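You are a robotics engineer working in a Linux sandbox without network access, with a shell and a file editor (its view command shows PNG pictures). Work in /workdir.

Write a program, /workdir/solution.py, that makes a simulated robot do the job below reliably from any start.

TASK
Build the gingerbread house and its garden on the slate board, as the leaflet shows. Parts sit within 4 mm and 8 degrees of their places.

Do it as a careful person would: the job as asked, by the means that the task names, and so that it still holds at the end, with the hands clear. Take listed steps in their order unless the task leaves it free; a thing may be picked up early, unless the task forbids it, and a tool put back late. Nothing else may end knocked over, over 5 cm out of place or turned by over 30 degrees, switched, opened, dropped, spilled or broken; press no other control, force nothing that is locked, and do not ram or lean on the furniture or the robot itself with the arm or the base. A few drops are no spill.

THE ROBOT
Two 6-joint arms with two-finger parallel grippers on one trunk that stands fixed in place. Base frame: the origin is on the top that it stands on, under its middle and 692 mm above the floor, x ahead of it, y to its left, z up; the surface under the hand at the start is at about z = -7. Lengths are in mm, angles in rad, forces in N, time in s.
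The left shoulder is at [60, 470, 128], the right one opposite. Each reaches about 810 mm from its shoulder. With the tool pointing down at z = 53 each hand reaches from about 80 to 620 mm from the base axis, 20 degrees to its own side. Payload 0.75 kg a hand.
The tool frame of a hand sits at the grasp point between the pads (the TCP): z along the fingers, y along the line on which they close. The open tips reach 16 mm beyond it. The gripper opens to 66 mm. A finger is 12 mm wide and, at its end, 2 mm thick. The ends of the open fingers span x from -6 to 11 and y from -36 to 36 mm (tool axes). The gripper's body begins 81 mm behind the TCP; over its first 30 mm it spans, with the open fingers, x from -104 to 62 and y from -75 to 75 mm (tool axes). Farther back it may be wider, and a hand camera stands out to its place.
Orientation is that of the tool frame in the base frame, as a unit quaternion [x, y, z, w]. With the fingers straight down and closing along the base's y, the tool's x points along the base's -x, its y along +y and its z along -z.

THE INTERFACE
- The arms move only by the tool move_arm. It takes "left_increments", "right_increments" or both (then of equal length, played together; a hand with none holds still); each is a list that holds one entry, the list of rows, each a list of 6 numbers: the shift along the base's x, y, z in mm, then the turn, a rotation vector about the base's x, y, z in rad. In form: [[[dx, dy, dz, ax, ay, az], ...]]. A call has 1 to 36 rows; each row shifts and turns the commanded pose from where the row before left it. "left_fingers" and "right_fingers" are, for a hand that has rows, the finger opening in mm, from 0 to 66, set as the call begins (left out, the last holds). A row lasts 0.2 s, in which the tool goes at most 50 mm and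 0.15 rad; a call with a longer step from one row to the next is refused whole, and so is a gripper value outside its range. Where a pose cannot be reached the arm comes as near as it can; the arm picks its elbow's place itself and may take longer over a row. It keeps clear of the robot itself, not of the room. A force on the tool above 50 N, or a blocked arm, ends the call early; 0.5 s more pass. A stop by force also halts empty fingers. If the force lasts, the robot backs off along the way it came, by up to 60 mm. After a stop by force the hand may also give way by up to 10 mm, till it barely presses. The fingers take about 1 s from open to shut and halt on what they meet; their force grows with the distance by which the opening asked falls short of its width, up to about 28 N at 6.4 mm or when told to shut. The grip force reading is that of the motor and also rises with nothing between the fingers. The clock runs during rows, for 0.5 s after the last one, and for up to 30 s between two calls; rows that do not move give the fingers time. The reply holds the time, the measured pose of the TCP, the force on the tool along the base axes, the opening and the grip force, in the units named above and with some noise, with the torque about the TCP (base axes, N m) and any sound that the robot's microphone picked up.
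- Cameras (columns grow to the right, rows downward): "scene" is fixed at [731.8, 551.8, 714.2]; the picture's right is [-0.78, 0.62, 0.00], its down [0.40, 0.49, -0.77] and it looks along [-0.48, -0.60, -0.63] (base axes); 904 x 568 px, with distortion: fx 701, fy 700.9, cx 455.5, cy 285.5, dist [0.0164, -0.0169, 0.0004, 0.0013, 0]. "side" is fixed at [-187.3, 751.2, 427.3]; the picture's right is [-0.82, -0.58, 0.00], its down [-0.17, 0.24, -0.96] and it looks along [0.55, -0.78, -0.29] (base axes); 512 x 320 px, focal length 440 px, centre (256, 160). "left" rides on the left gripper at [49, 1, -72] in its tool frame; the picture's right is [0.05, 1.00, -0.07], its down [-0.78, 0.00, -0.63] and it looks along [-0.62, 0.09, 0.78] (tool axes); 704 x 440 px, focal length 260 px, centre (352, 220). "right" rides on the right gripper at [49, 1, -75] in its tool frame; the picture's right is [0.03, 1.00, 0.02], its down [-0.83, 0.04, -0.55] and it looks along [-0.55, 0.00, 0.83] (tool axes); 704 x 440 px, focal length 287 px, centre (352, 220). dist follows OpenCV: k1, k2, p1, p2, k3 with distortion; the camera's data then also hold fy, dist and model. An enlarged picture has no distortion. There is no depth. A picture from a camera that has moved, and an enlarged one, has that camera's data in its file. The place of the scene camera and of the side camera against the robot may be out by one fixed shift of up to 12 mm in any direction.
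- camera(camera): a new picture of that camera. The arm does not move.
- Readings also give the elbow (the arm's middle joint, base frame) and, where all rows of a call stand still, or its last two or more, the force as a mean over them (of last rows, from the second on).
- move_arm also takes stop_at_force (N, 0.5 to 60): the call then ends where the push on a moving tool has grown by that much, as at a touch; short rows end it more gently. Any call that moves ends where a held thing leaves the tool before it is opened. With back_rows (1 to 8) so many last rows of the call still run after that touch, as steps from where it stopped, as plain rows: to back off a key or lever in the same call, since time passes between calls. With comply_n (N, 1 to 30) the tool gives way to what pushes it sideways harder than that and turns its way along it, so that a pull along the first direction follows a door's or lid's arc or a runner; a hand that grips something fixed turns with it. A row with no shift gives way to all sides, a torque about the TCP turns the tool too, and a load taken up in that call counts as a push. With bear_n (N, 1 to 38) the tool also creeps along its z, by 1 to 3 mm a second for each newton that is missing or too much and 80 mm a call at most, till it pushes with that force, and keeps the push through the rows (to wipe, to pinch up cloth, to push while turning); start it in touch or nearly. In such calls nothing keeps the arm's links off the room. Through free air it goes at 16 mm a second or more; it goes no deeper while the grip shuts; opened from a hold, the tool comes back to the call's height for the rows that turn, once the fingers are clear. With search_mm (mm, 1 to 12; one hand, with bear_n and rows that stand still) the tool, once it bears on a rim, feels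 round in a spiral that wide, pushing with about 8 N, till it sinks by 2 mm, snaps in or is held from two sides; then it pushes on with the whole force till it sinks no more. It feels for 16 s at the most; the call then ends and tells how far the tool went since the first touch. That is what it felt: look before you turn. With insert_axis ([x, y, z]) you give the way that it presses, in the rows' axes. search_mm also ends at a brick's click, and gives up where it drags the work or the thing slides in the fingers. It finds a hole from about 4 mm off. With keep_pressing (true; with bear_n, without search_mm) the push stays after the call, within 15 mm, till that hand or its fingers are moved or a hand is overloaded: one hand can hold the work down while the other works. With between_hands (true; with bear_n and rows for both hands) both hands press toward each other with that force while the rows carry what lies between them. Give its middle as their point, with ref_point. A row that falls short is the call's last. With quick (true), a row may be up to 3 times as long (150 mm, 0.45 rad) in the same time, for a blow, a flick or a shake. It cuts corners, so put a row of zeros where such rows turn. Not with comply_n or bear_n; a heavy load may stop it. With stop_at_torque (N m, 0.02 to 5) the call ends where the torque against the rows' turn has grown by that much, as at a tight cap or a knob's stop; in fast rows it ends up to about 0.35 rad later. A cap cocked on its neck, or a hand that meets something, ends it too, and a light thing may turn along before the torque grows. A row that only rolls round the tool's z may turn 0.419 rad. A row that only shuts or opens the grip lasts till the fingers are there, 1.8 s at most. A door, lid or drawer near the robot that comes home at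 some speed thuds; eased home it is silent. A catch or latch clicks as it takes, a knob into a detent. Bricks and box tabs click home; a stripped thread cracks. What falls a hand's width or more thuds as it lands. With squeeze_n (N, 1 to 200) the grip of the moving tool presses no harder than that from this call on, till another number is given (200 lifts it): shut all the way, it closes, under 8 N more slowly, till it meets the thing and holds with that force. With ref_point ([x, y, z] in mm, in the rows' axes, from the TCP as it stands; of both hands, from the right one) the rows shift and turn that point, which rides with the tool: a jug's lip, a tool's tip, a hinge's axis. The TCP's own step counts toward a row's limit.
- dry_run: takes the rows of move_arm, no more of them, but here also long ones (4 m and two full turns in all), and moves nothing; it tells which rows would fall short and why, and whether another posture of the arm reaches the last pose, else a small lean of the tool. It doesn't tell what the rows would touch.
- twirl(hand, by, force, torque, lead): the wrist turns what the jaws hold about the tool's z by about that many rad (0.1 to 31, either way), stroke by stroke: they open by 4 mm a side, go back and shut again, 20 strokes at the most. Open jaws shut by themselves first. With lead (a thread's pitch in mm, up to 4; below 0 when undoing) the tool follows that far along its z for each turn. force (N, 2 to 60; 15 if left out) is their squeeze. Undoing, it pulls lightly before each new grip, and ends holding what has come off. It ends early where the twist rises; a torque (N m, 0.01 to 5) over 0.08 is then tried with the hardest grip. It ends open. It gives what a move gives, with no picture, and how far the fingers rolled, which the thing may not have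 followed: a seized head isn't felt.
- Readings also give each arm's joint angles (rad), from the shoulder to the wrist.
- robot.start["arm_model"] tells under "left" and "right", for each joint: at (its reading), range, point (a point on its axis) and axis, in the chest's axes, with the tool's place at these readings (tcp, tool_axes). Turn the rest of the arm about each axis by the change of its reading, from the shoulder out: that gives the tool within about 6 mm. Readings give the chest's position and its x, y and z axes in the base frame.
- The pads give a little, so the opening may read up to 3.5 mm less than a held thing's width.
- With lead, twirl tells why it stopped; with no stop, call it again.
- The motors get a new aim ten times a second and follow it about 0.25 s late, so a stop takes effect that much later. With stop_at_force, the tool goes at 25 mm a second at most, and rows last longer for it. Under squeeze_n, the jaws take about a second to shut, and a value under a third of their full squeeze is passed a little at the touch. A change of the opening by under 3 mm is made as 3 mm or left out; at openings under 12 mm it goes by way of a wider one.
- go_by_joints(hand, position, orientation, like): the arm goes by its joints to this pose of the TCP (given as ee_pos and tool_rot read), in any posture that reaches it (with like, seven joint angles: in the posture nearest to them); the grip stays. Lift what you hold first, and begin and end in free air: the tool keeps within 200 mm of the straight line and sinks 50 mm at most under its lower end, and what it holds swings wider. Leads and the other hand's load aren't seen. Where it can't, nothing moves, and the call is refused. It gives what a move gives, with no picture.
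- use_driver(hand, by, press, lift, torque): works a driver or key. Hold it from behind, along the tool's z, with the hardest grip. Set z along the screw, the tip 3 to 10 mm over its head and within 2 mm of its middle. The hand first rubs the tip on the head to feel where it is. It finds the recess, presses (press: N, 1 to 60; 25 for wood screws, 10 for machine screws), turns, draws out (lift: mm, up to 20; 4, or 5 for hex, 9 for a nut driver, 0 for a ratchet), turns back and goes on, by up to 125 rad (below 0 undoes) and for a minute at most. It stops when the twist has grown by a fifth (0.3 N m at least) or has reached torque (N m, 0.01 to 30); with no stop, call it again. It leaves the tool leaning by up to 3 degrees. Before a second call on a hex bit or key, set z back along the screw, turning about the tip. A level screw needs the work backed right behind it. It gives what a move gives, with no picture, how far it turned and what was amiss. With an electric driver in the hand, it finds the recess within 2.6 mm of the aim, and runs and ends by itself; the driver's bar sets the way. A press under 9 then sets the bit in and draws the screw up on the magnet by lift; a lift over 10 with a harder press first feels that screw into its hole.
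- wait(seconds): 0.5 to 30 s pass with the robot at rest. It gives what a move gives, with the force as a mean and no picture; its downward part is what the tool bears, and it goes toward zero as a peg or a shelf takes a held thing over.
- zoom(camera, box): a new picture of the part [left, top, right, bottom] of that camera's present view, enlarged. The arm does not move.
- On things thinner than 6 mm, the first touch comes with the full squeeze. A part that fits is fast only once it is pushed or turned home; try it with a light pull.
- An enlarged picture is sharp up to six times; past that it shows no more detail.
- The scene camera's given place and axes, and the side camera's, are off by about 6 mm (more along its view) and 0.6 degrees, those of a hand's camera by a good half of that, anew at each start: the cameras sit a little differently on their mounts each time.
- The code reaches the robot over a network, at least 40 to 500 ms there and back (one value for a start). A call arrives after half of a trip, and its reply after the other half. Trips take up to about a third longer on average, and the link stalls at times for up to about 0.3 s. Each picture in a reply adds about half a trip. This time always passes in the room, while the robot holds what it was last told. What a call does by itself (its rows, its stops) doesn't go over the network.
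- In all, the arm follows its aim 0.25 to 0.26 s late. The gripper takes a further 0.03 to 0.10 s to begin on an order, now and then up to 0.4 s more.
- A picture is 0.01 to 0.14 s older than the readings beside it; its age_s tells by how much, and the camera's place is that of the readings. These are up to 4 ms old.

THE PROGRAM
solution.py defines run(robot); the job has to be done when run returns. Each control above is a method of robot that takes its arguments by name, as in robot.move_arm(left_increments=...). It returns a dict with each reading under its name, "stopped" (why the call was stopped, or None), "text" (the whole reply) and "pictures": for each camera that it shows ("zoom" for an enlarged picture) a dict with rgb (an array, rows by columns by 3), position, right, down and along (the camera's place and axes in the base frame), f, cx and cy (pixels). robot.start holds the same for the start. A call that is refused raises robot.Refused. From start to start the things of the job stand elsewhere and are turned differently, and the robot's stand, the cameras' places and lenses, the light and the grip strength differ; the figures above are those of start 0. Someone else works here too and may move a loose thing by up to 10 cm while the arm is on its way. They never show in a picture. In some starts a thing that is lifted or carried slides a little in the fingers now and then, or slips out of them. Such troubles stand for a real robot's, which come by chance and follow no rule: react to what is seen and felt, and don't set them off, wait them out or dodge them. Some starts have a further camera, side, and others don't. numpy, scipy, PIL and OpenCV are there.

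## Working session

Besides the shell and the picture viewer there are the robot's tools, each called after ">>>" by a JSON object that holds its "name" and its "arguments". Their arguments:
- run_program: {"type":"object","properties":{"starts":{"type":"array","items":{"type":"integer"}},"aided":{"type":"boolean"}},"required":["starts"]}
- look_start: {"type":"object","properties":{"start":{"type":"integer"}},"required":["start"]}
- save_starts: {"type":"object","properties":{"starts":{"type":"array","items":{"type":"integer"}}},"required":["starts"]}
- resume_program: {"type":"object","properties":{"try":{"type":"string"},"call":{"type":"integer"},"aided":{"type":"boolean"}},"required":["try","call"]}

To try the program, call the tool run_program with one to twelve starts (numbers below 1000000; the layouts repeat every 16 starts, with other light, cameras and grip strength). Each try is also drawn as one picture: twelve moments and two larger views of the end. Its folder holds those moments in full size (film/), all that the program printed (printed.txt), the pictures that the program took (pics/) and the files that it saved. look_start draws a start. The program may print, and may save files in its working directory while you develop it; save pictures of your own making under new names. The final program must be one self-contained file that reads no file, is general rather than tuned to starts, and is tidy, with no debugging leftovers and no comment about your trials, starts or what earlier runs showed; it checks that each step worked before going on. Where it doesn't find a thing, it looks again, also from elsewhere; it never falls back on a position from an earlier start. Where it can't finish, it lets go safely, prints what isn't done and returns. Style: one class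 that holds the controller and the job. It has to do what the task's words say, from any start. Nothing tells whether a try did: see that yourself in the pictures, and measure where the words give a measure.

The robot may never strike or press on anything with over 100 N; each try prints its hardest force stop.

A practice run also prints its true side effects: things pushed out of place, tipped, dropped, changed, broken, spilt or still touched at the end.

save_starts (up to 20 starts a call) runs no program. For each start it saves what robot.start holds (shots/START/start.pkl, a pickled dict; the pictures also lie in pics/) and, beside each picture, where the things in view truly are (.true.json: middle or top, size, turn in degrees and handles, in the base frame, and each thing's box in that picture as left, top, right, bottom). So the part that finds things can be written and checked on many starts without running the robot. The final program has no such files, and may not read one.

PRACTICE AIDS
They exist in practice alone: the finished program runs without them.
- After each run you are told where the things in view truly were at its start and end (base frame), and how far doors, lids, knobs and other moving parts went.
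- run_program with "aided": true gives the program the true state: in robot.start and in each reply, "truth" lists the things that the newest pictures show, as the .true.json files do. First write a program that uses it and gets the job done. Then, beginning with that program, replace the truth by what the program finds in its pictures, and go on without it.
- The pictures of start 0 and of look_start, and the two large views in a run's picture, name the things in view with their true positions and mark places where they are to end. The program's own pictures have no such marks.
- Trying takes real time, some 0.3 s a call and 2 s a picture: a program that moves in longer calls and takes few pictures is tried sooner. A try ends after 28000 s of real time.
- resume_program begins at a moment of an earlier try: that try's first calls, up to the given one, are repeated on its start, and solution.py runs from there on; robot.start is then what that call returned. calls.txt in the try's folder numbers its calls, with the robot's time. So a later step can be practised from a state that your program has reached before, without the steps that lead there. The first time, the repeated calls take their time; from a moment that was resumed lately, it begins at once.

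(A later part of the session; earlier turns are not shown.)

```bash
cd /workdir && ls && cat build.sh && wc -l src/*.py
```

```text
build.sh
dev
pics
runs
shots
solution.py
src
start0
tmp
#!/bin/sh
cat /workdir/src/*.py > /workdir/dev/sol.py
  194 src/10_math.py
  188 src/20_shapes.py
  148 src/30_image.py
  192 src/40_state.py
  186 src/50_see.py
  196 src/60_find.py
 1104 total
```

```bash
cd /workdir && cat src/10_math.py src/20_shapes.py
```

```text
"""Builds the gingerbread house and its garden on the slate board.

One Kalman filter holds the size of the kit, the errors of both arms and of the cameras, and the pose
of every thing. It is fed by matching the things' outlines to the pictures. Grips and paths are planned
against that model, and every part is guided into its place by sight and checked there.

Lengths are in mm and angles in rad. Poses are 4 x 4 matrices. Shapes are given at the kit's nominal
size; a biscuit's x runs along its foot, its y through its thickness and its z upwards.
"""
import itertools
from types import SimpleNamespace as Record

import cv2
import numpy as np
from scipy import ndimage
from scipy.optimize import linear_sum_assignment
from scipy.spatial import ConvexHull
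from scipy.spatial.distance import cdist
from scipy.spatial.transform import Rotation

# ---------------------------------------------------------------------------------------------- poses

X, Y, Z = np.eye(3)


def length(v):
    return np.linalg.norm(v, axis=-1)


def unit(v):
    return v / np.maximum(length(v), 1e-12)[..., None]


def dot(a, b):
    return (a * b).sum(-1)


def shift(v):
    """The pose, or stack of poses, that shifts by v."""
    v = np.asarray(v, float)
    pose = np.tile(np.eye(4), v.shape[:-1] + (1, 1))
    pose[..., :3, 3] = v
    return pose


def turn(axis, angle):
    """The pose, or stack of poses, that turns about the axis numbered 0, 1 or 2."""
    pose = np.tile(np.eye(4), np.shape(angle) + (1, 1))
    i, j = (axis + 1) % 3, (axis + 2) % 3
    pose[..., i, i] = pose[..., j, j] = np.cos(angle)
    pose[..., j, i] = np.sin(angle)
    pose[..., i, j] = -pose[..., j, i]
    return pose


def twist(v):
    """The pose, or stack of poses, of a shift and a rotation vector."""
    v = np.array(v, float)
    pose = shift(v[..., :3])
    pose[..., :3, :3] = Rotation.from_rotvec(v[..., 3:]).as_matrix()
    return pose


def step_between(a, b):
    """The shift and the rotation vector, in the outer axes, that lead from pose a to pose b."""
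    rotation = Rotation.from_matrix(b[..., :3, :3] @ np.swapaxes(a[..., :3, :3], -1, -2))
    return np.concatenate([b[..., :3, 3] - a[..., :3, 3], rotation.as_rotvec()], -1)


def blend(a, b, shares):
    """Poses on the straight way from pose a to pose b."""
    return shift(a[:3, 3]) @ twist(np.outer(shares, step_between(a, b))) @ shift(-a[:3, 3]) @ a


def inverse(pose):
    return np.linalg.inv(pose)


def carry(pose, points):
    """Points moved by a pose, or by each of a stack of poses."""
    points = np.asarray(points, float)
    if points.ndim == 1:
        return pose[..., :3, :3] @ points + pose[..., :3, 3]
    return points @ np.swapaxes(pose[..., :3, :3], -1, -2) + pose[..., None, :3, 3]


def adjoint(pose):
    """Maps a small twist in the pose's own frame to the same motion in the base frame."""
    axes = pose[:3, :3]
    out = np.zeros((6, 6))
    out[:3, :3] = out[3:, 3:] = axes
    out[:3, 3:] = np.cross(pose[:3, 3], axes.T).T
    return out


def corners(low, high):
    return np.array(list(itertools.product(*zip(low, high))), float)


# ---------------------------------------------------------------------------------------------- robot

SHOULDER = np.array([60.0, 470.0, 128.1])
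UPPER_ARM, FOREARM, HAND = np.array([60.0, 0.0, 300.0]), 300.0, 199.8
JOINT_AXES = (2, 1, 1, 2, 1, 2)
JOINT_LOW = np.array([-2.6, -0.65, 0.36, -2.6, 0.25, -3.0])
JOINT_HIGH = np.array([2.6, 1.17, 2.85, 2.6, 2.14, 3.0])
PAD = np.array([4.2, 0.0, 9.0])  # the middle of the pads in the tool frame
FINGER = np.array([[16.5, -1, 9.5, 0, 2], [-20, -13, 20, 2.5, 19], [-45, -22, 35, 4.3, 27],
                   [-72, -18, 28, 5, 28]])  # sections: z, from x, to x, from y, to y
LINK_BOXES = [(0, (-75, -75, -135), (75, 75, -45)), (0, (-45, -55, -45), (45, 55, 35)),
              (1, (-22, -35, 0), (22, 35, 300)), (1, (-22, -50, 275), (85, 50, 325)),
              (2, (-25, -38, -25), (25, 38, 320)), (4, (-38, -36, -15), (38, 36, 68)),
              (5, (-38, -20, -132), (20, 20, -97)), (5, (-16, -77, -98), (24, 77, -72)),
              (5, (-110, -23, -137), (-38, 23, -95)), (5, (24, -11, -94), (63, 11, -70))]
LINK_BALLS = np.array([(0, 0, 0, -90, 85), (0, 0, 0, 0, 60), (2, 0, 0, 0, 58)]
                      + [(1, 0, 0, z, 42) for z in (90, 160, 230, 295)]
                      + [(2, 0, 0, z, 40) for z in (60, 110, 160, 210, 255, 300)]
                      + [(5, 4, y, -85, 24) for y in range(-63, 64, 21)]
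                      + [(5, 52, 0, -82, 14), (5, 35, 0, -84, 10), (5, -85, 0, -116, 34), (5, -50, 0, -120, 24),
                         (5, -8, 0, -115, 36), (5, 0, 0, -155, 44)], float)  # link, x, y, z, radius


def link_frames(q):
    """The six links' poses in the shoulder's frame, the tool last; q may be a stack."""
    q = np.asarray(q, float)
    frames = [turn(2, q[..., 0])]
    frames.append(frames[-1] @ turn(1, q[..., 1]))
    frames.append(frames[-1] @ shift(UPPER_ARM) @ turn(1, q[..., 2]))
    frames.append(frames[-1] @ shift(FOREARM * Z) @ turn(2, q[..., 3]))
    frames.append(frames[-1] @ turn(1, q[..., 4]))
    frames.append(frames[-1] @ turn(2, q[..., 5]) @ shift(HAND * Z))
    return np.stack(frames, -3)


def solve_joints(tool):
    """Joint angles for a tool pose, or a stack of them, in the shoulder's frame."""
    wrist = tool[..., :3, 3] - HAND * tool[..., :3, 2]
    upper, crook = length(UPPER_ARM), np.arctan2(UPPER_ARM[0], UPPER_ARM[2])
    bend = np.arccos(np.clip((dot(wrist, wrist) - upper ** 2 - FOREARM ** 2) / (2 * upper * FOREARM), -1, 1))
    waist = np.arctan2(wrist[..., 1], wrist[..., 0])
    shoulder = (np.arctan2(length(wrist[..., :2]), wrist[..., 2]) - crook
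                - np.arctan2(FOREARM * np.sin(bend), upper + FOREARM * np.cos(bend)))
    hand = turn(1, -shoulder - bend - crook) @ turn(2, -waist) @ tool
    return np.stack([waist, shoulder, bend + crook, np.arctan2(hand[..., 1, 2], hand[..., 0, 2]),
                     np.arccos(np.clip(hand[..., 2, 2], -1, 1)), np.arctan2(hand[..., 2, 1], -hand[..., 2, 0])], -1)


def joint_room(q):
    """How far the joints are from their nearest limit."""
    return np.minimum(q - JOINT_LOW, JOINT_HIGH - q).min(-1)


def joint_loads(q):
    """The share of its greatest gravity torque that each joint bears."""
    frames = link_frames(q)
    weight = carry(frames[..., 5, :, :], (-12, 0, -110))
    return np.stack([-np.cross(frames[..., i, :3, axis], weight - frames[..., i, :3, 3])[..., 2] / reach
                     for i, (axis, reach) in enumerate(zip(JOINT_AXES, (600, 600, 350, 90, 90, 90)))], -1)


def hull_planes(points):
    return np.unique(ConvexHull(points).equations.round(6), axis=0)


def finger_solids(side):
    """The bounding planes of the two convex pieces of a shut finger."""
    sections = [[(x, side * y, z) for x in (x0, x1) for y in (y0, y1)] for z, x0, x1, y0, y1 in FINGER]
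    return [hull_planes(np.concatenate(sections[:2])), hull_planes(np.concatenate(sections[1:]))]


def finger_balls(gap):
    """Balls (x, y, z, radius) that fill both fingers at this opening, in the tool frame."""
    balls = []
    for z in (15.3, 12.5, 9, 4, -2, -10, -20, -33, -47, -62):
        x0, x1, y0, y1 = (np.interp(-z, -FINGER[:, 0], column) for column in FINGER.T[1:])
        radius = (y1 - y0) / 2
        for x, side in itertools.product(np.linspace(x0 + 0.8 * radius, x1 - 0.8 * radius, 2 + (z > 0)), (-1, 1)):
            balls.append((x, side * (gap + y0 + y1) / 2, z, radius))
    return np.array(balls)


LINK_SOLIDS = [(link, hull_planes(corners(low, high))) for link, low, high in LINK_BOXES]
FINGER_SOLIDS = [(side, planes) for side in (-1, 1) for planes in finger_solids(side)]


def crosses(planes, start, ends, margin):
    """Whether the lines from start to the ends run into a convex solid that is grown by the margin."""
    outside = planes[:, :3] @ start + planes[:, 3] - margin
    rate = planes[:, :3] @ (ends - start).T + 1e-12
    at = -outside[:, None] / rate
    enter, leave = np.where(rate < 0, at, -np.inf).max(0), np.where(rate > 0, at, np.inf).min(0)
    return (enter < leave) & (enter > 0) & (enter < 1)


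# --------------------------------------------------------------------------------------------- shapes

TABLE, GINGER, WOOD, CLIP, SLATE, SUGAR = range(6)
THICK, SLAB, CLIP_HEIGHT, RACK_FLOOR, RACK_TOP, CANDY_RADIUS = 6.0, 10.0, 9.0, 14.0, 28.0, 6.0
FIELD_RIM, FIELD_GRAIN = 40, 2  # a prism's distance field reaches this far and has so many cells a mm


def prism(polygon, thick, stuff, frame=np.eye(4), bevel=0.4, spacing=2.0):
    """A polygon in x and z, drawn out along y. Each edge sample holds its place, its direction and the
    normals of the two faces that meet there."""
    polygon = np.array(polygon, float)
    if cv2.contourArea(polygon.astype(np.float32), True) < 0:
        polygon = polygon[::-1]
    vertices = np.insert(polygon, 1, 0, axis=1)
    sides = np.roll(vertices, -1, 0) - vertices
    normals = np.cross(Y, unit(sides))

    def shares(span):
        count = max(1, int(span / spacing))
        return (np.arange(count) + 0.5) / count

    edges = []
    for i, (vertex, side) in enumerate(zip(vertices, sides)):
        edges += [(vertex + side * share + face * thick / 2, unit(side), normals[i], face)
                  for face in (-Y, Y) for share in shares(length(side))]
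        if normals[i - 1] @ unit(side) < -0.1:
            edges += [(vertex + Y * thick * (share - 0.5), Y, normals[i - 1], normals[i]) for share in shares(thick)]
    edges = np.array(edges) @ frame[:3, :3].T
    edges[:, 0] += frame[:3, 3]
    low, high = vertices.min(0) - Y * thick / 2, vertices.max(0) + Y * thick / 2
    field = None
    if len(polygon) > 4:
        xs, zs = (np.arange(low[i] - FIELD_RIM, high[i] + FIELD_RIM, 1 / FIELD_GRAIN) for i in (0, 2))
        contour = polygon.astype(np.float32)
        field = -np.array([[cv2.pointPolygonTest(contour, (x, z), True) for z in zs] for x in xs])
    return Record(edges=edges, low=low, high=high, field=field, back=inverse(frame), stuff=stuff, bevel=bevel)


def block(middle, size, stuff, frame=np.eye(4), **finish):
    x, z = size[0] / 2, size[2] / 2
    return prism([(-x, -z), (x, -z), (x, z), (-x, z)], size[1], stuff, frame @ shift(middle), **finish)


def polygon_distance(solid, points):
    """The signed distance from a prism's polygon, for points in the prism's own frame."""
    if solid.field is None:
        beyond = np.maximum(solid.low - points, points - solid.high)[..., ::2]
        return length(np.maximum(beyond, 0)) + np.minimum(beyond.max(-1), 0)
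    cells = np.rint((points - solid.low + FIELD_RIM)[..., ::2] * FIELD_GRAIN).astype(int)
    cells = np.clip(cells, 0, np.array(solid.field.shape) - 1)
    return solid.field[cells[..., 0], cells[..., 1]]


def shape_distance(shape, points):
    """The signed distance of points from a shape, up to FIELD_RIM."""
    out = np.full(points.shape[:-1], float(FIELD_RIM))
    near = (np.maximum(shape.low - points, points - shape.high) < FIELD_RIM).all(-1)
    if near.any():
        points, best = points[near], out[near]
        for solid in shape.bulk:
            local = carry(solid.back, points)
            flat, across = polygon_distance(solid, local), np.abs(local[:, 1]) - solid.high[1]
            outside = np.hypot(np.maximum(flat, 0), np.maximum(across, 0))
            best = np.minimum(best, outside + np.minimum(np.maximum(flat, across), 0))
        out[near] = best
    return out


def box_span(low, high, start, rays):
    """Which rays meet a box, and at what multiples of themselves they enter and leave it."""
    rays = rays.T + 1e-12
    a, b = (low - start)[:, None] / rays, (high - start)[:, None] / rays
    enter, leave = np.minimum(a, b).max(0), np.maximum(a, b).min(0)
    met = np.flatnonzero((enter < leave) & (leave > 0))
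    return met, enter[met], leave[met]


def shape_hits(shape, start, rays):
    """At what multiple of itself each ray first meets a shape, and the stuff that it meets."""
    first, stuff = np.full(len(rays), np.inf), np.full(len(rays), TABLE)
    near = box_span(shape.low, shape.high, start, rays)[0]
    for solid in shape.solids if len(near) else ():
        origin, local = carry(solid.back, start), rays[near] @ solid.back[:3, :3].T
        met, enter, leave = box_span(solid.low, solid.high, origin, local)
        if len(met) and solid.field is not None:
            at = enter[:, None] + (leave - enter)[:, None] * np.linspace(0, 1, 16)
            inside = polygon_distance(solid, origin + at[..., None] * local[met, None]) < 0
            enter = np.where(inside, at, np.inf).min(1)
        closer = enter < first[near[met]]
        first[near[met][closer]], stuff[near[met][closer]] = enter[closer], solid.stuff
    return first, stuff


def make_shape(solids, bulk=None, **more):
    """A rigid set of prisms; bulk is a coarser set that is used for clearances."""
    counts = [len(solid.edges) for solid in solids]
    box = np.concatenate([carry(inverse(solid.back), corners(solid.low, solid.high)) for solid in solids])
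    return Record(solids=solids, bulk=bulk or solids, low=box.min(0), high=box.max(0),
                  middle=(box.min(0) + box.max(0)) / 2, edges=np.concatenate([solid.edges for solid in solids]),
                  stuff=np.repeat([solid.stuff for solid in solids], counts),
                  bevel=np.repeat([solid.bevel for solid in solids], counts), **more)


def biscuit(half, holds):
    """A biscuit from the right half of its outline; holds are the spots (x, z) fit for the pads."""
    polygon = half + [(-x, z) for x, z in half[::-1] if x > 0]
    return make_shape([prism(polygon, THICK, GINGER)], holds=holds + [(-x, z) for x, z in holds if x > 0])


def slot(x, mouth, end):
    """The outline of a chamfered slot, from its left lip to its right one."""
    lip = mouth + 2.2 * np.sign(end - mouth)
    return [(x - 5.5, mouth), (x - 3.9, lip), (x - 3.9, end), (x + 3.9, end), (x + 3.9, lip), (x + 5.5, mouth)]


def rack_shape(width, pitch, contents, gap=7.6):
    slots = (np.arange(len(contents)) - (len(contents) - 1) / 2) * pitch
    end = slots[-1] + 14
    solids = [block((0, 0, RACK_FLOOR / 2), (width, 2 * end, RACK_FLOOR), WOOD, spacing=5, bevel=1.0)]
    for y0, y1 in zip(np.r_[-end, slots + gap / 2], np.r_[slots - gap / 2, end]):
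        solids.append(block((0, (y0 + y1) / 2, (RACK_FLOOR + RACK_TOP) / 2), (width, y1 - y0, RACK_TOP - RACK_FLOOR),
                            WOOD, spacing=5, bevel=1.0))
    return make_shape(solids, [block((0, 0, RACK_TOP / 2), (width, 2 * end, RACK_TOP), WOOD, spacing=50)],
                      slots=slots, contents=contents)


def standing(x, y, quarter=0):
    return shift((x, y, SLAB)) @ turn(2, quarter * np.pi / 2)


def sloping(side):
    return standing(0, 40, side) @ shift(135 * Z) @ turn(0, -np.pi / 4) @ shift((0, -THICK / 2, -88.9))


# The leaflet's steps: each part's kind, its place on the board, and how high above that place its foot
# meets a clip or a slot on the way down.
LEAFLET = [
    [("toadstool", standing(-42, -62), (9,))] + [("fence", standing(x, -108), (9,)) for x in (-68, 68)],
    [("lower tree half", standing(x, -52), (9,)) for x in (-110, 110)],
    [("upper tree half", standing(x, -52, 1), (84, 42)) for x in (-110, 110)],
    [("side wall", standing(x, 40, 1), (9,)) for x in (-48, 48)],
    [("gable", standing(0, y), (80, 40)) for y in (-12, 92)],
    [("roof panel", sloping(side), ()) for side in (-1, 1)],
    [("candy stick", standing(0, 40, 1) @ shift(136.2 * Z), ())],
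]
CLIPPED = {"toadstool": 14.4, "fence": 40.4, "lower tree half": 28.4, "side wall": 70.4}  # middle to clip's end


def board_shape():
    slab = block((0, 0, SLAB / 2), (300, 250, SLAB), SLATE, spacing=6, bevel=1.5)
    solids, bulk, clips = [slab], [slab], []
    for (kind, place, _), half_turn in itertools.product(itertools.chain(*LEAFLET), (0, np.pi)):
        if kind in CLIPPED:
            frame = place @ turn(2, half_turn) @ shift((CLIPPED[kind], 0, CLIP_HEIGHT / 2))
            bars = [((2.9, 0, 0), (5.8, 19.9))] + [((-2.75, y, 0), (16.9, 6.6)) for y in (-6.75, 6.75)]
            solids += [block(at, size + (CLIP_HEIGHT,), CLIP, frame, spacing=4, bevel=2.5) for at, size in bars]
            bulk.append(block((-2.75, 0, 0), (16.9, 20, CLIP_HEIGHT), CLIP, frame, spacing=50))
            clips.append(carry(frame, (-2, 0, 1.5)))
    return make_shape(solids, bulk, clips=np.array(clips))


def kit_shapes():
    tree = [(28, 0), (28, 11), (15, 35), (23, 35), (11, 60), (18, 60), (9, 84)]
    cap = [(21 * np.cos(a), 26 + 21 * np.sin(a)) for a in np.arange(4) * np.pi / 8] + [(0, 47)]
    candy = block((0, 0, CANDY_RADIUS), (2 * CANDY_RADIUS, 130, 2 * CANDY_RADIUS), SUGAR, turn(2, np.pi / 2))
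    shapes = {
        "fence": biscuit([(40, 0), (40, 32), (33, 40), (26, 32), (26, 26), (18, 26), (18, 32), (11, 40), (4, 32),
                          (4, 26)], [(11, 26.5), (32, 26.5)]),
        "toadstool": biscuit([(14, 0), (14, 11), (10, 11), (7, 26)] + cap, [(0, 35), (11, 35)]),
        "lower tree half": biscuit(tree + slot(0, 84, 42)[:2:-1], [(9.5, 66), (11, 43), (16, 12)]),
        "upper tree half": biscuit(slot(0, 0, 42)[3:] + tree, [(0, 77), (12, 67), (14, 43), (16, 12)]),
        "side wall": biscuit([(70, 0), (70, 80)] + slot(52, 80, 40)[::-1], [(0, 64), (34, 64), (63, 66), (58, 30)]),
        "gable": biscuit(slot(48, 0, 40) + [(65, 0), (65, 60), (77.8, 72.8), (70.7, 79.9), (62.9, 72.1), (0, 135)],
                         [(0, 112), (20, 94), (44, 70), (53, 52)]),
        "roof panel": biscuit([(70, 0), (70, 88)], [(0, 80), (30, 80), (58, 77), (64.5, 62), (64.5, 44)]),
        "candy stick": make_shape([candy], holds=[(x, 9.5) for x in (0, -15, 15, -30, 30)]),
        "board": board_shape(),
        "wide rack": rack_shape(150, 43, 2 * ["side wall", "roof panel", "gable"]),
        "narrow rack": rack_shape(100, 40, ["toadstool"] + 2 * ["fence", "lower tree half", "upper tree half"]),
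    }
    stick = shapes["candy stick"]  # its long edges are rounded off fully; of its ends only the rims' tips count
    lengthwise = np.abs(stick.edges[:, 1, 0]) > 0.5
    kept = lengthwise | (length(stick.edges[:, 0, 1:] - (0, CANDY_RADIUS)) < CANDY_RADIUS + 0.2)
    stick.edges, stick.stuff = stick.edges[kept], stick.stuff[kept]
    stick.bevel = np.where(lengthwise, CANDY_RADIUS, 0.5)[kept]
    return shapes
```

```bash
cd /workdir && cat src/30_image.py src/40_state.py
```

```text
# ------------------------------------------------------------------------------------------- pictures

WARMER, COOLER, BRIGHTER, DARKER, UNLIKE, NO_CUE = range(6)  # how the inside of an outline stands out
CUES = np.full((6, 6), NO_CUE)  # by the stuff inside and the stuff behind
CUES[GINGER, [TABLE, WOOD, CLIP, SLATE]] = CUES[WOOD, [TABLE, CLIP, SLATE]] = WARMER
CUES[CLIP, GINGER], CUES[CLIP, SLATE], CUES[SLATE, TABLE], CUES[SUGAR, :SUGAR] = COOLER, BRIGHTER, DARKER, UNLIKE
FULL_WARMTH, FULL_LIGHT = 0.4, 0.45  # the contrasts at which an edge counts in full


def camera_pose(data):
    pose = shift(data["position"])
    pose[:3, :3] = Rotation.from_matrix(np.array([data["right"], data["down"], data["along"]]).T).as_matrix()
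    return pose


def warmth(rgb):
    return np.log((rgb[..., 0] + 8) / (rgb[..., 2] + 8))


def light(rgb):
    return np.log(rgb[..., 0] + rgb[..., 1] + rgb[..., 2] + 45)


def project(picture, points):
    """The pixels and the depths of points in the base frame."""
    local = carry(inverse(picture.pose), points)
    return local[..., :2] / np.maximum(local[..., 2:], 1) * picture.f + picture.centre, local[..., 2]


def in_frame(picture, pixels, depth, rim=5):
    return (depth > 15) & (pixels >= rim).all(-1) & (pixels < picture.size - 1 - rim).all(-1)


def pick(image, pixels):
    """The image's values at the nearest pixels."""
    columns = np.clip(pixels[..., 0] + 0.5, 0, image.shape[1] - 1).astype(np.int32)
    rows = np.clip(pixels[..., 1] + 0.5, 0, image.shape[0] - 1).astype(np.int32)
    return image[rows, columns]


def edge_candidates(picture, pixels, normals, cues, reach):
    """Looks along each normal for edges: their offsets in pixels, and how well each fits the cue."""
    offsets = np.arange(-np.ceil(reach) - 3, np.ceil(reach) + 3.1, 0.5)
    profile = 0
    for aside in (-1.5, 0, 1.5):
        at = (pixels + aside * normals[:, ::-1] * (-1, 1))[:, None] + offsets[:, None] * normals[:, None]
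        profile = profile + cv2.remap(picture.rgb, at.astype(np.float32), None, cv2.INTER_LINEAR,
                                      borderMode=cv2.BORDER_REPLICATE) / 3
    slope = length(profile[:, 7:-3] - profile[:, 3:-7])
    before, here, after = slope[:, :-2], slope[:, 1:-1], slope[:, 2:]
    peak = (here > before) & (here >= after)
    where = offsets[6:-6] + 0.25 * peak * (before - after) / np.minimum(before - 2 * here + after, -1e-6)
    warm, lit = warmth(profile) / FULL_WARMTH, light(profile) / FULL_LIGHT
    warm, lit = warm[:, 2:-10] - warm[:, 10:-2], lit[:, 2:-10] - lit[:, 10:-2]
    fit = np.choose(cues[:, None], [warm, -warm, lit + np.minimum(warm + 1.5, 0), -lit, here / 40])
    return where, np.clip(fit, 0, 1) ** 2 * peak * np.clip(here / 12, 0, 1)


def contrast(picture, inner, outer, cues):
    """How well the colours at pairs of pixels inside and outside an outline fit its cues, up to 1."""
    inside, outside = pick(picture.tones, inner), pick(picture.tones, outer)
    warm, lit = inside[..., 0] - outside[..., 0], inside[..., 1] - outside[..., 1]
    fit = warm * np.array([1, -1, 0, 0, 0])[cues] + lit * np.array([0, 0, 1, -1, 0])[cues]
    if (cues == UNLIKE).any():
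        fit = np.where(cues == UNLIKE, np.maximum(warm, 2 * lit), fit)
    return np.clip(fit, -0.3, 1)


def balanced(picture):
    """The picture's colours as multiples of the pale table top's."""
    few = picture.rgb[::6, ::6].reshape(-1, 3)
    darkest = few.min(1)
    return (picture.rgb + 8) / (np.median(few[darkest > 0.6 * np.percentile(darkest, 92)], axis=0) + 8)


def brownness(picture, least):
    """From 0 to 1: how surely each pixel is brown by at least that much."""
    red, green, blue = np.moveaxis(np.log(balanced(picture)), -1, 0)
    return np.clip(np.minimum((red - blue - least) / 0.15 + 0.5, (green - blue) / 0.1), 0, 1) * (red > green)


def stripiness(picture):
    """From 0 to 1: how surely each pixel lies among red and white stripes."""
    red, green, blue = np.moveaxis(np.log(balanced(picture)), -1, 0)
    is_red = (red - green > 0.4) & (green - blue < 0.15 * (red - green) + 0.1) & (red > -1.0)
    is_white = (np.minimum(green, blue) > -0.55) & ~is_red
    spread = picture.f / 90
    shares = [cv2.GaussianBlur(mask.astype(np.float32), (0, 0), spread) for mask in (is_red, is_white)]
    return np.clip(np.minimum(*shares) / 0.2, 0, 1)


def bare_table(picture):
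    """The pixels that show the bare table: wide, smooth patches of its own colour."""
    colour = np.log(cv2.GaussianBlur(balanced(picture), (0, 0), 0.7))
    red, green, blue = np.moveaxis(colour, -1, 0)
    slope = np.hypot(cv2.Sobel(colour, -1, 1, 0), cv2.Sobel(colour, -1, 0, 1)).max(-1) / 8
    slack = 0.07 + 0.25 * np.maximum(-green, 0)
    plain = (np.abs(red - green) < slack) & (np.abs(blue - green) < slack) & (green > -0.9) & (green < 0.4)
    plain = cv2.erode((plain & (slope < 0.028)).astype(np.uint8), np.ones((5, 5)))
    _, labels, stats, _ = cv2.connectedComponentsWithStats(plain, connectivity=4)
    wide = stats[:, cv2.CC_STAT_AREA] > 2500
    wide[0] = False
    return cv2.dilate(wide[labels].astype(np.uint8), np.ones((7, 7))) > 0


MAP_LOW, MAP_HIGH = np.array([-60.0, -640.0]), np.array([760.0, 640.0])  # the part of the table that is searched


def map_points(cell, z):
    """A level grid of points over the table, indexed by x and y."""
    xs, ys = (np.arange(low, high, cell) for low, high in zip(MAP_LOW, MAP_HIGH))
    return np.stack(np.broadcast_arrays(xs[:, None], ys[None], z), -1)


def match_clips(picture, clips, height):
    """Finds the pattern of the board's white clips. Gives the indices of those seen, their pixels, and
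    the board's place and turn as complex numbers; or None."""
    cell = 2.0
    pixels, depth = project(picture, map_points(cell, height))
    seen = in_frame(picture, pixels, depth, 1)
    pale = np.log(cv2.remap(picture.rgb.min(-1), pixels.astype(np.float32), None, cv2.INTER_LINEAR) + 10)
    pale[~seen] = pale.max()
    ground = cv2.morphologyEx(pale, cv2.MORPH_OPEN, np.ones((15, 15)))
    slate = (ground < np.percentile(pale[seen], 80) - 0.6) & (pick(brownness(picture, 0.4), pixels) < 0.5)
    _, _, stats, middles = cv2.connectedComponentsWithStats(((pale - ground > 0.75) & seen).astype(np.uint8))
    middles = middles[(stats[:, 4] > 25) & (stats[:, 2:4].max(1) < 22) & (stats[:, 2:4].min(1) > 5)]
    middles = middles[pick(cv2.blur(slate.astype(np.float32), (25, 25)), middles) > 0.6][:60]
    if len(middles) < 6:
        return None
    blobs = (middles[:, ::-1] * cell + MAP_LOW) @ (1, 1j)
    model = clips[:, :2] @ (1, 1j)
    a, b = np.nonzero(np.triu(np.abs(model[:, None] - model) > 70))
    c, d = np.nonzero(np.abs(blobs[:, None] - blobs) > 50)
    factors = (blobs[d] - blobs[c])[:, None] / (model[b] - model[a])
    i, j = np.nonzero(np.abs(np.log(np.abs(factors))) < 0.22)
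    if not len(i):
        return None
    factors, places = factors[i, j], blobs[c[i]] - factors[i, j] * model[a[j]]
    misses = np.min([np.abs(places[:, None] + factors[:, None] * model - blob) for blob in blobs], 0)
    best = np.argmax(np.exp(-0.5 * (misses / 6) ** 2).sum(1))
    found = np.flatnonzero(misses[best] < 11)
    if len(found) < 7:
        return None
    nearest = blobs[np.abs((places[best] + factors[best] * model[found])[:, None] - blobs).argmin(1)]
    spots = project(picture, np.c_[nearest.real, nearest.imag, np.full(len(found), height)])[0]
    return Record(picture=picture, found=found, pixels=spots, place=places[best], factor=factors[best])


# ---------------------------------------------------------------------------------------- the builder

# Standard deviations, as shifts along and turns about a thing's own axes.
ON_TABLE = np.array([6, 6, 0.2, 0.001, 0.001, 0.04])
NUDGED = np.array([0.7, 0.7, 0, 0, 0, 0.004])
IN_SLOT = np.array([1.5, 0.4, 0.2, 0.015, 0.003, 0.006])
IN_HAND = np.array([2.0, 0.6, 2.0, 0.015, 0.035, 0.015])
IN_PLACE = np.array([1.0, 0.7, 1.0, 0.03, 0.01, 0.012])
LYING = np.array([3, 3, 2, 0.04, 0.04, 0.04])
ROOM_CELL = 8.0
JOINT_NOISE = np.array([0.7, 0.7, 0.7, 1.0, 1.0, 1.0]) * 1e-3
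ARM_ERRORS = np.r_[[0.045] * 6,  # the joints' zeros
                   0, 0.012, 0.008, 0.005, 0.005, 0,  # their give under the arm's weight
                   4, 4, 4, 0.008, 0.008, 0,  # the place of the shoulder
                   3.5, 3.5, 3.5, 0.006, 0.006, 0.006,  # the seat of the hand's camera
                   JOINT_NOISE]  # what the joints' readings miss just now


class Builder:
    """The controller and the job."""

    def __init__(self, robot):
        self.robot = robot
        self.random = np.random.default_rng(0)
        self.shapes = kit_shapes()
        self.state, self.covariance = np.array([1.0, -6.0]), np.diag([0.04, 8.0]) ** 2
        self.cameras = {}
        self.arms = [self.make_arm("left", 1), self.make_arm("right", -1)]
        for name, data in robot.start["pictures"].items():
            arm = next((arm for arm in self.arms if arm.name == name), None)
            self.cameras[name] = Record(
                name=name, arm=arm, f=data["f"], centre=np.array([data["cx"], data["cy"]]),
                size=np.array(data["rgb"].shape[1::-1]),
                mount=(inverse(self.as_read(arm, arm.q)) if arm else np.eye(4)) @ camera_pose(data),
                index=arm.index[18:24] if arm else self.add_states([6, 6, 9, 0.012, 0.012, 0.012]))
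        self.things = []  # those whose places are known
        self.room = self.vacant = None
        self.board, self.candy, self.trial = map(self.add_thing, ("board", "candy stick", "fence"))
        self.racks = [self.add_thing("wide rack"), self.add_thing("narrow rack")]
        for rack in self.racks:
            rack.stock = [self.add_thing(kind) for kind in rack.shape.contents]
        self.parts = self.racks[0].stock + self.racks[1].stock + [self.candy]
        self.places = [Record(step=step, kind=kind, pose=pose, gates=gates, part=None)
                       for step, entries in enumerate(LEAFLET) for kind, pose, gates in entries]

    def make_arm(self, name, side):
        arm = Record(name=name, side=side, shoulder=shift(SHOULDER * (1, side, 1)), held=None,
                     index=self.add_states(ARM_ERRORS), opening=66.0, sense=np.zeros(6))
        self.read(arm, self.robot.start)
        arm.command = shift(self.as_read(arm, arm.q)[:3, 3]) @ turn(1, np.pi)
        return arm

    def read(self, arm, reply):
        mirror = np.array([-arm.side, 1, 1, -arm.side, 1, -arm.side])
        arm.q = np.delete(reply[arm.name + "_joint angles"], 2) * mirror
        arm.gap = reply[arm.name + "_finger_gap"]

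    def other(self, arm):
        return self.arms[arm is self.arms[0]]

    # ------------------------------------------------------------------------------- the filter's state

    @property
    def scale(self):
        return self.state[0]

    @property
    def table(self):
        return self.state[1]

    def add_states(self, deviations):
        index = len(self.state) + np.arange(len(deviations))
        self.state = np.pad(self.state, (0, len(index)))
        self.covariance = np.pad(self.covariance, (0, len(index)))
        self.loosen(index, deviations)
        return index

    def loosen(self, index, deviations):
        self.covariance[index, index] += np.square(deviations)

    def forget(self, index, deviations):
        self.state[index] = self.covariance[index] = self.covariance[:, index] = 0
        self.loosen(index, deviations)

    def add_thing(self, kind):
        return Record(kind=kind, shape=self.shapes[kind], index=self.add_states(np.zeros(6)), on=None, arm=None)

    def put(self, thing, pose, deviations, on=None, arm=None, pivot=np.zeros(3)):
        """Takes the thing to be at this pose, riding on another thing, in a hand or on the table."""
        self.remove(thing)
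        self.things.append(thing)
        thing.on, thing.arm, thing.pivot = on, arm, pivot
        thing.seat = inverse(self.carrier_pose(thing)) @ pose @ shift(pivot)
        if on:
            thing.seat[:3, 3] /= self.scale
        if arm:
            arm.held = thing
        self.forget(thing.index, deviations)

    def remove(self, thing):
        """Takes the thing's whereabouts to be unknown."""
        self.things = [other for other in self.things if other is not thing]
        if thing.arm:
            thing.arm.held = None
        thing.on = thing.arm = None

    def riders(self, thing):
        return [other for other in self.things if other.on is thing]

    def as_read(self, arm, q):
        """The tool's pose as the robot itself reckons it from these joint readings."""
        return arm.shoulder @ link_frames(q)[..., 5, :, :]

    def joint_errors(self, arm, q):
        errors = self.state[arm.index]
        return errors[:6] + errors[6:12] * joint_loads(q) + errors[24:]

    def arm_base(self, arm):
        return arm.shoulder @ twist(self.state[arm.index[12:18]])

    def links(self, arm, q):
        """Where the links truly are at these joint readings."""
        return self.arm_base(arm) @ link_frames(q + self.joint_errors(arm, q))

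    def tool(self, arm):
        return self.links(arm, arm.q)[5]

    def joints_for(self, arm, tool):
        """The joint readings at which the tool truly has this pose, or these poses."""
        q = solve_joints(inverse(self.arm_base(arm)) @ tool)
        return q - self.joint_errors(arm, q - self.state[arm.index[:6]])

    def carrier_pose(self, thing):
        return self.pose(thing.on) if thing.on else self.tool(thing.arm) if thing.arm else shift(self.table * Z)

    def sized(self, pose):
        """A pose whose place is given at the kit's nominal size, at its true size."""
        return shift(pose[:3, 3] * (self.scale - 1)) @ pose

    def pose(self, thing):
        seat = self.sized(thing.seat) if thing.on else thing.seat
        return self.carrier_pose(thing) @ seat @ twist(self.state[thing.index]) @ shift(-thing.pivot)

    def model(self, thing):
        """Maps the thing's nominal shape into the base frame."""
        return self.pose(thing) * (self.scale, self.scale, self.scale, 1)

    def middle(self, thing):
        return carry(self.model(thing), thing.shape.middle)

    def lens_pose(self, camera, q=None):
        base = self.links(camera.arm, camera.arm.q if q is None else q)[5] if camera.arm else np.eye(4)
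        return base @ camera.mount @ twist(self.state[camera.index])

    def tool_motion(self, arm, q):
        """How the tool moves with each entry of the state: six rows of a twist and one of growth."""
        links = self.links(arm, q)
        axes = links[range(6), :3, JOINT_AXES]
        joints = np.r_[np.cross(links[:, :3, 3], axes).T, axes.T]
        motion = np.zeros((7, len(self.state)))
        motion[:6, arm.index] = np.c_[joints, joints * joint_loads(q), adjoint(self.arm_base(arm)),
                                      np.zeros((6, 6)), joints]
        return motion

    def lens_motion(self, picture):
        camera = picture.camera
        motion = self.tool_motion(camera.arm, picture.q) if camera.arm else np.zeros((7, len(self.state)))
        motion[:6, camera.index] = adjoint(picture.pose)
        return motion

    def thing_motion(self, thing):
        pose = self.pose(thing)
        if thing.on:
            motion = self.thing_motion(thing.on)
        else:
            motion = self.tool_motion(thing.arm, thing.arm.q) if thing.arm else np.zeros((7, len(self.state)))
            motion[2, 1] = not thing.arm
            motion[[0, 1, 2, 6], 0] = np.r_[-pose[:3, 3], 1] / self.scale
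        motion[:6, thing.index] = adjoint(pose @ shift(thing.pivot))
        return motion

    def correct(self, prior, tracks):
        """One Kalman step from the prior state; gives the new state and its covariance."""
        information, pull = np.zeros_like(self.covariance), np.zeros_like(prior)
        for track in tracks:
            weighted = track.rows.T * track.weights
            gathered = weighted @ track.rows @ track.motion
            information += track.motion.T @ gathered
            pull += track.motion.T @ (weighted @ track.offsets + gathered @ (track.state - prior))
        covariance = np.linalg.solve(np.eye(len(prior)) + self.covariance @ information, self.covariance)
        return prior + covariance @ pull, (covariance + covariance.T) / 2
```

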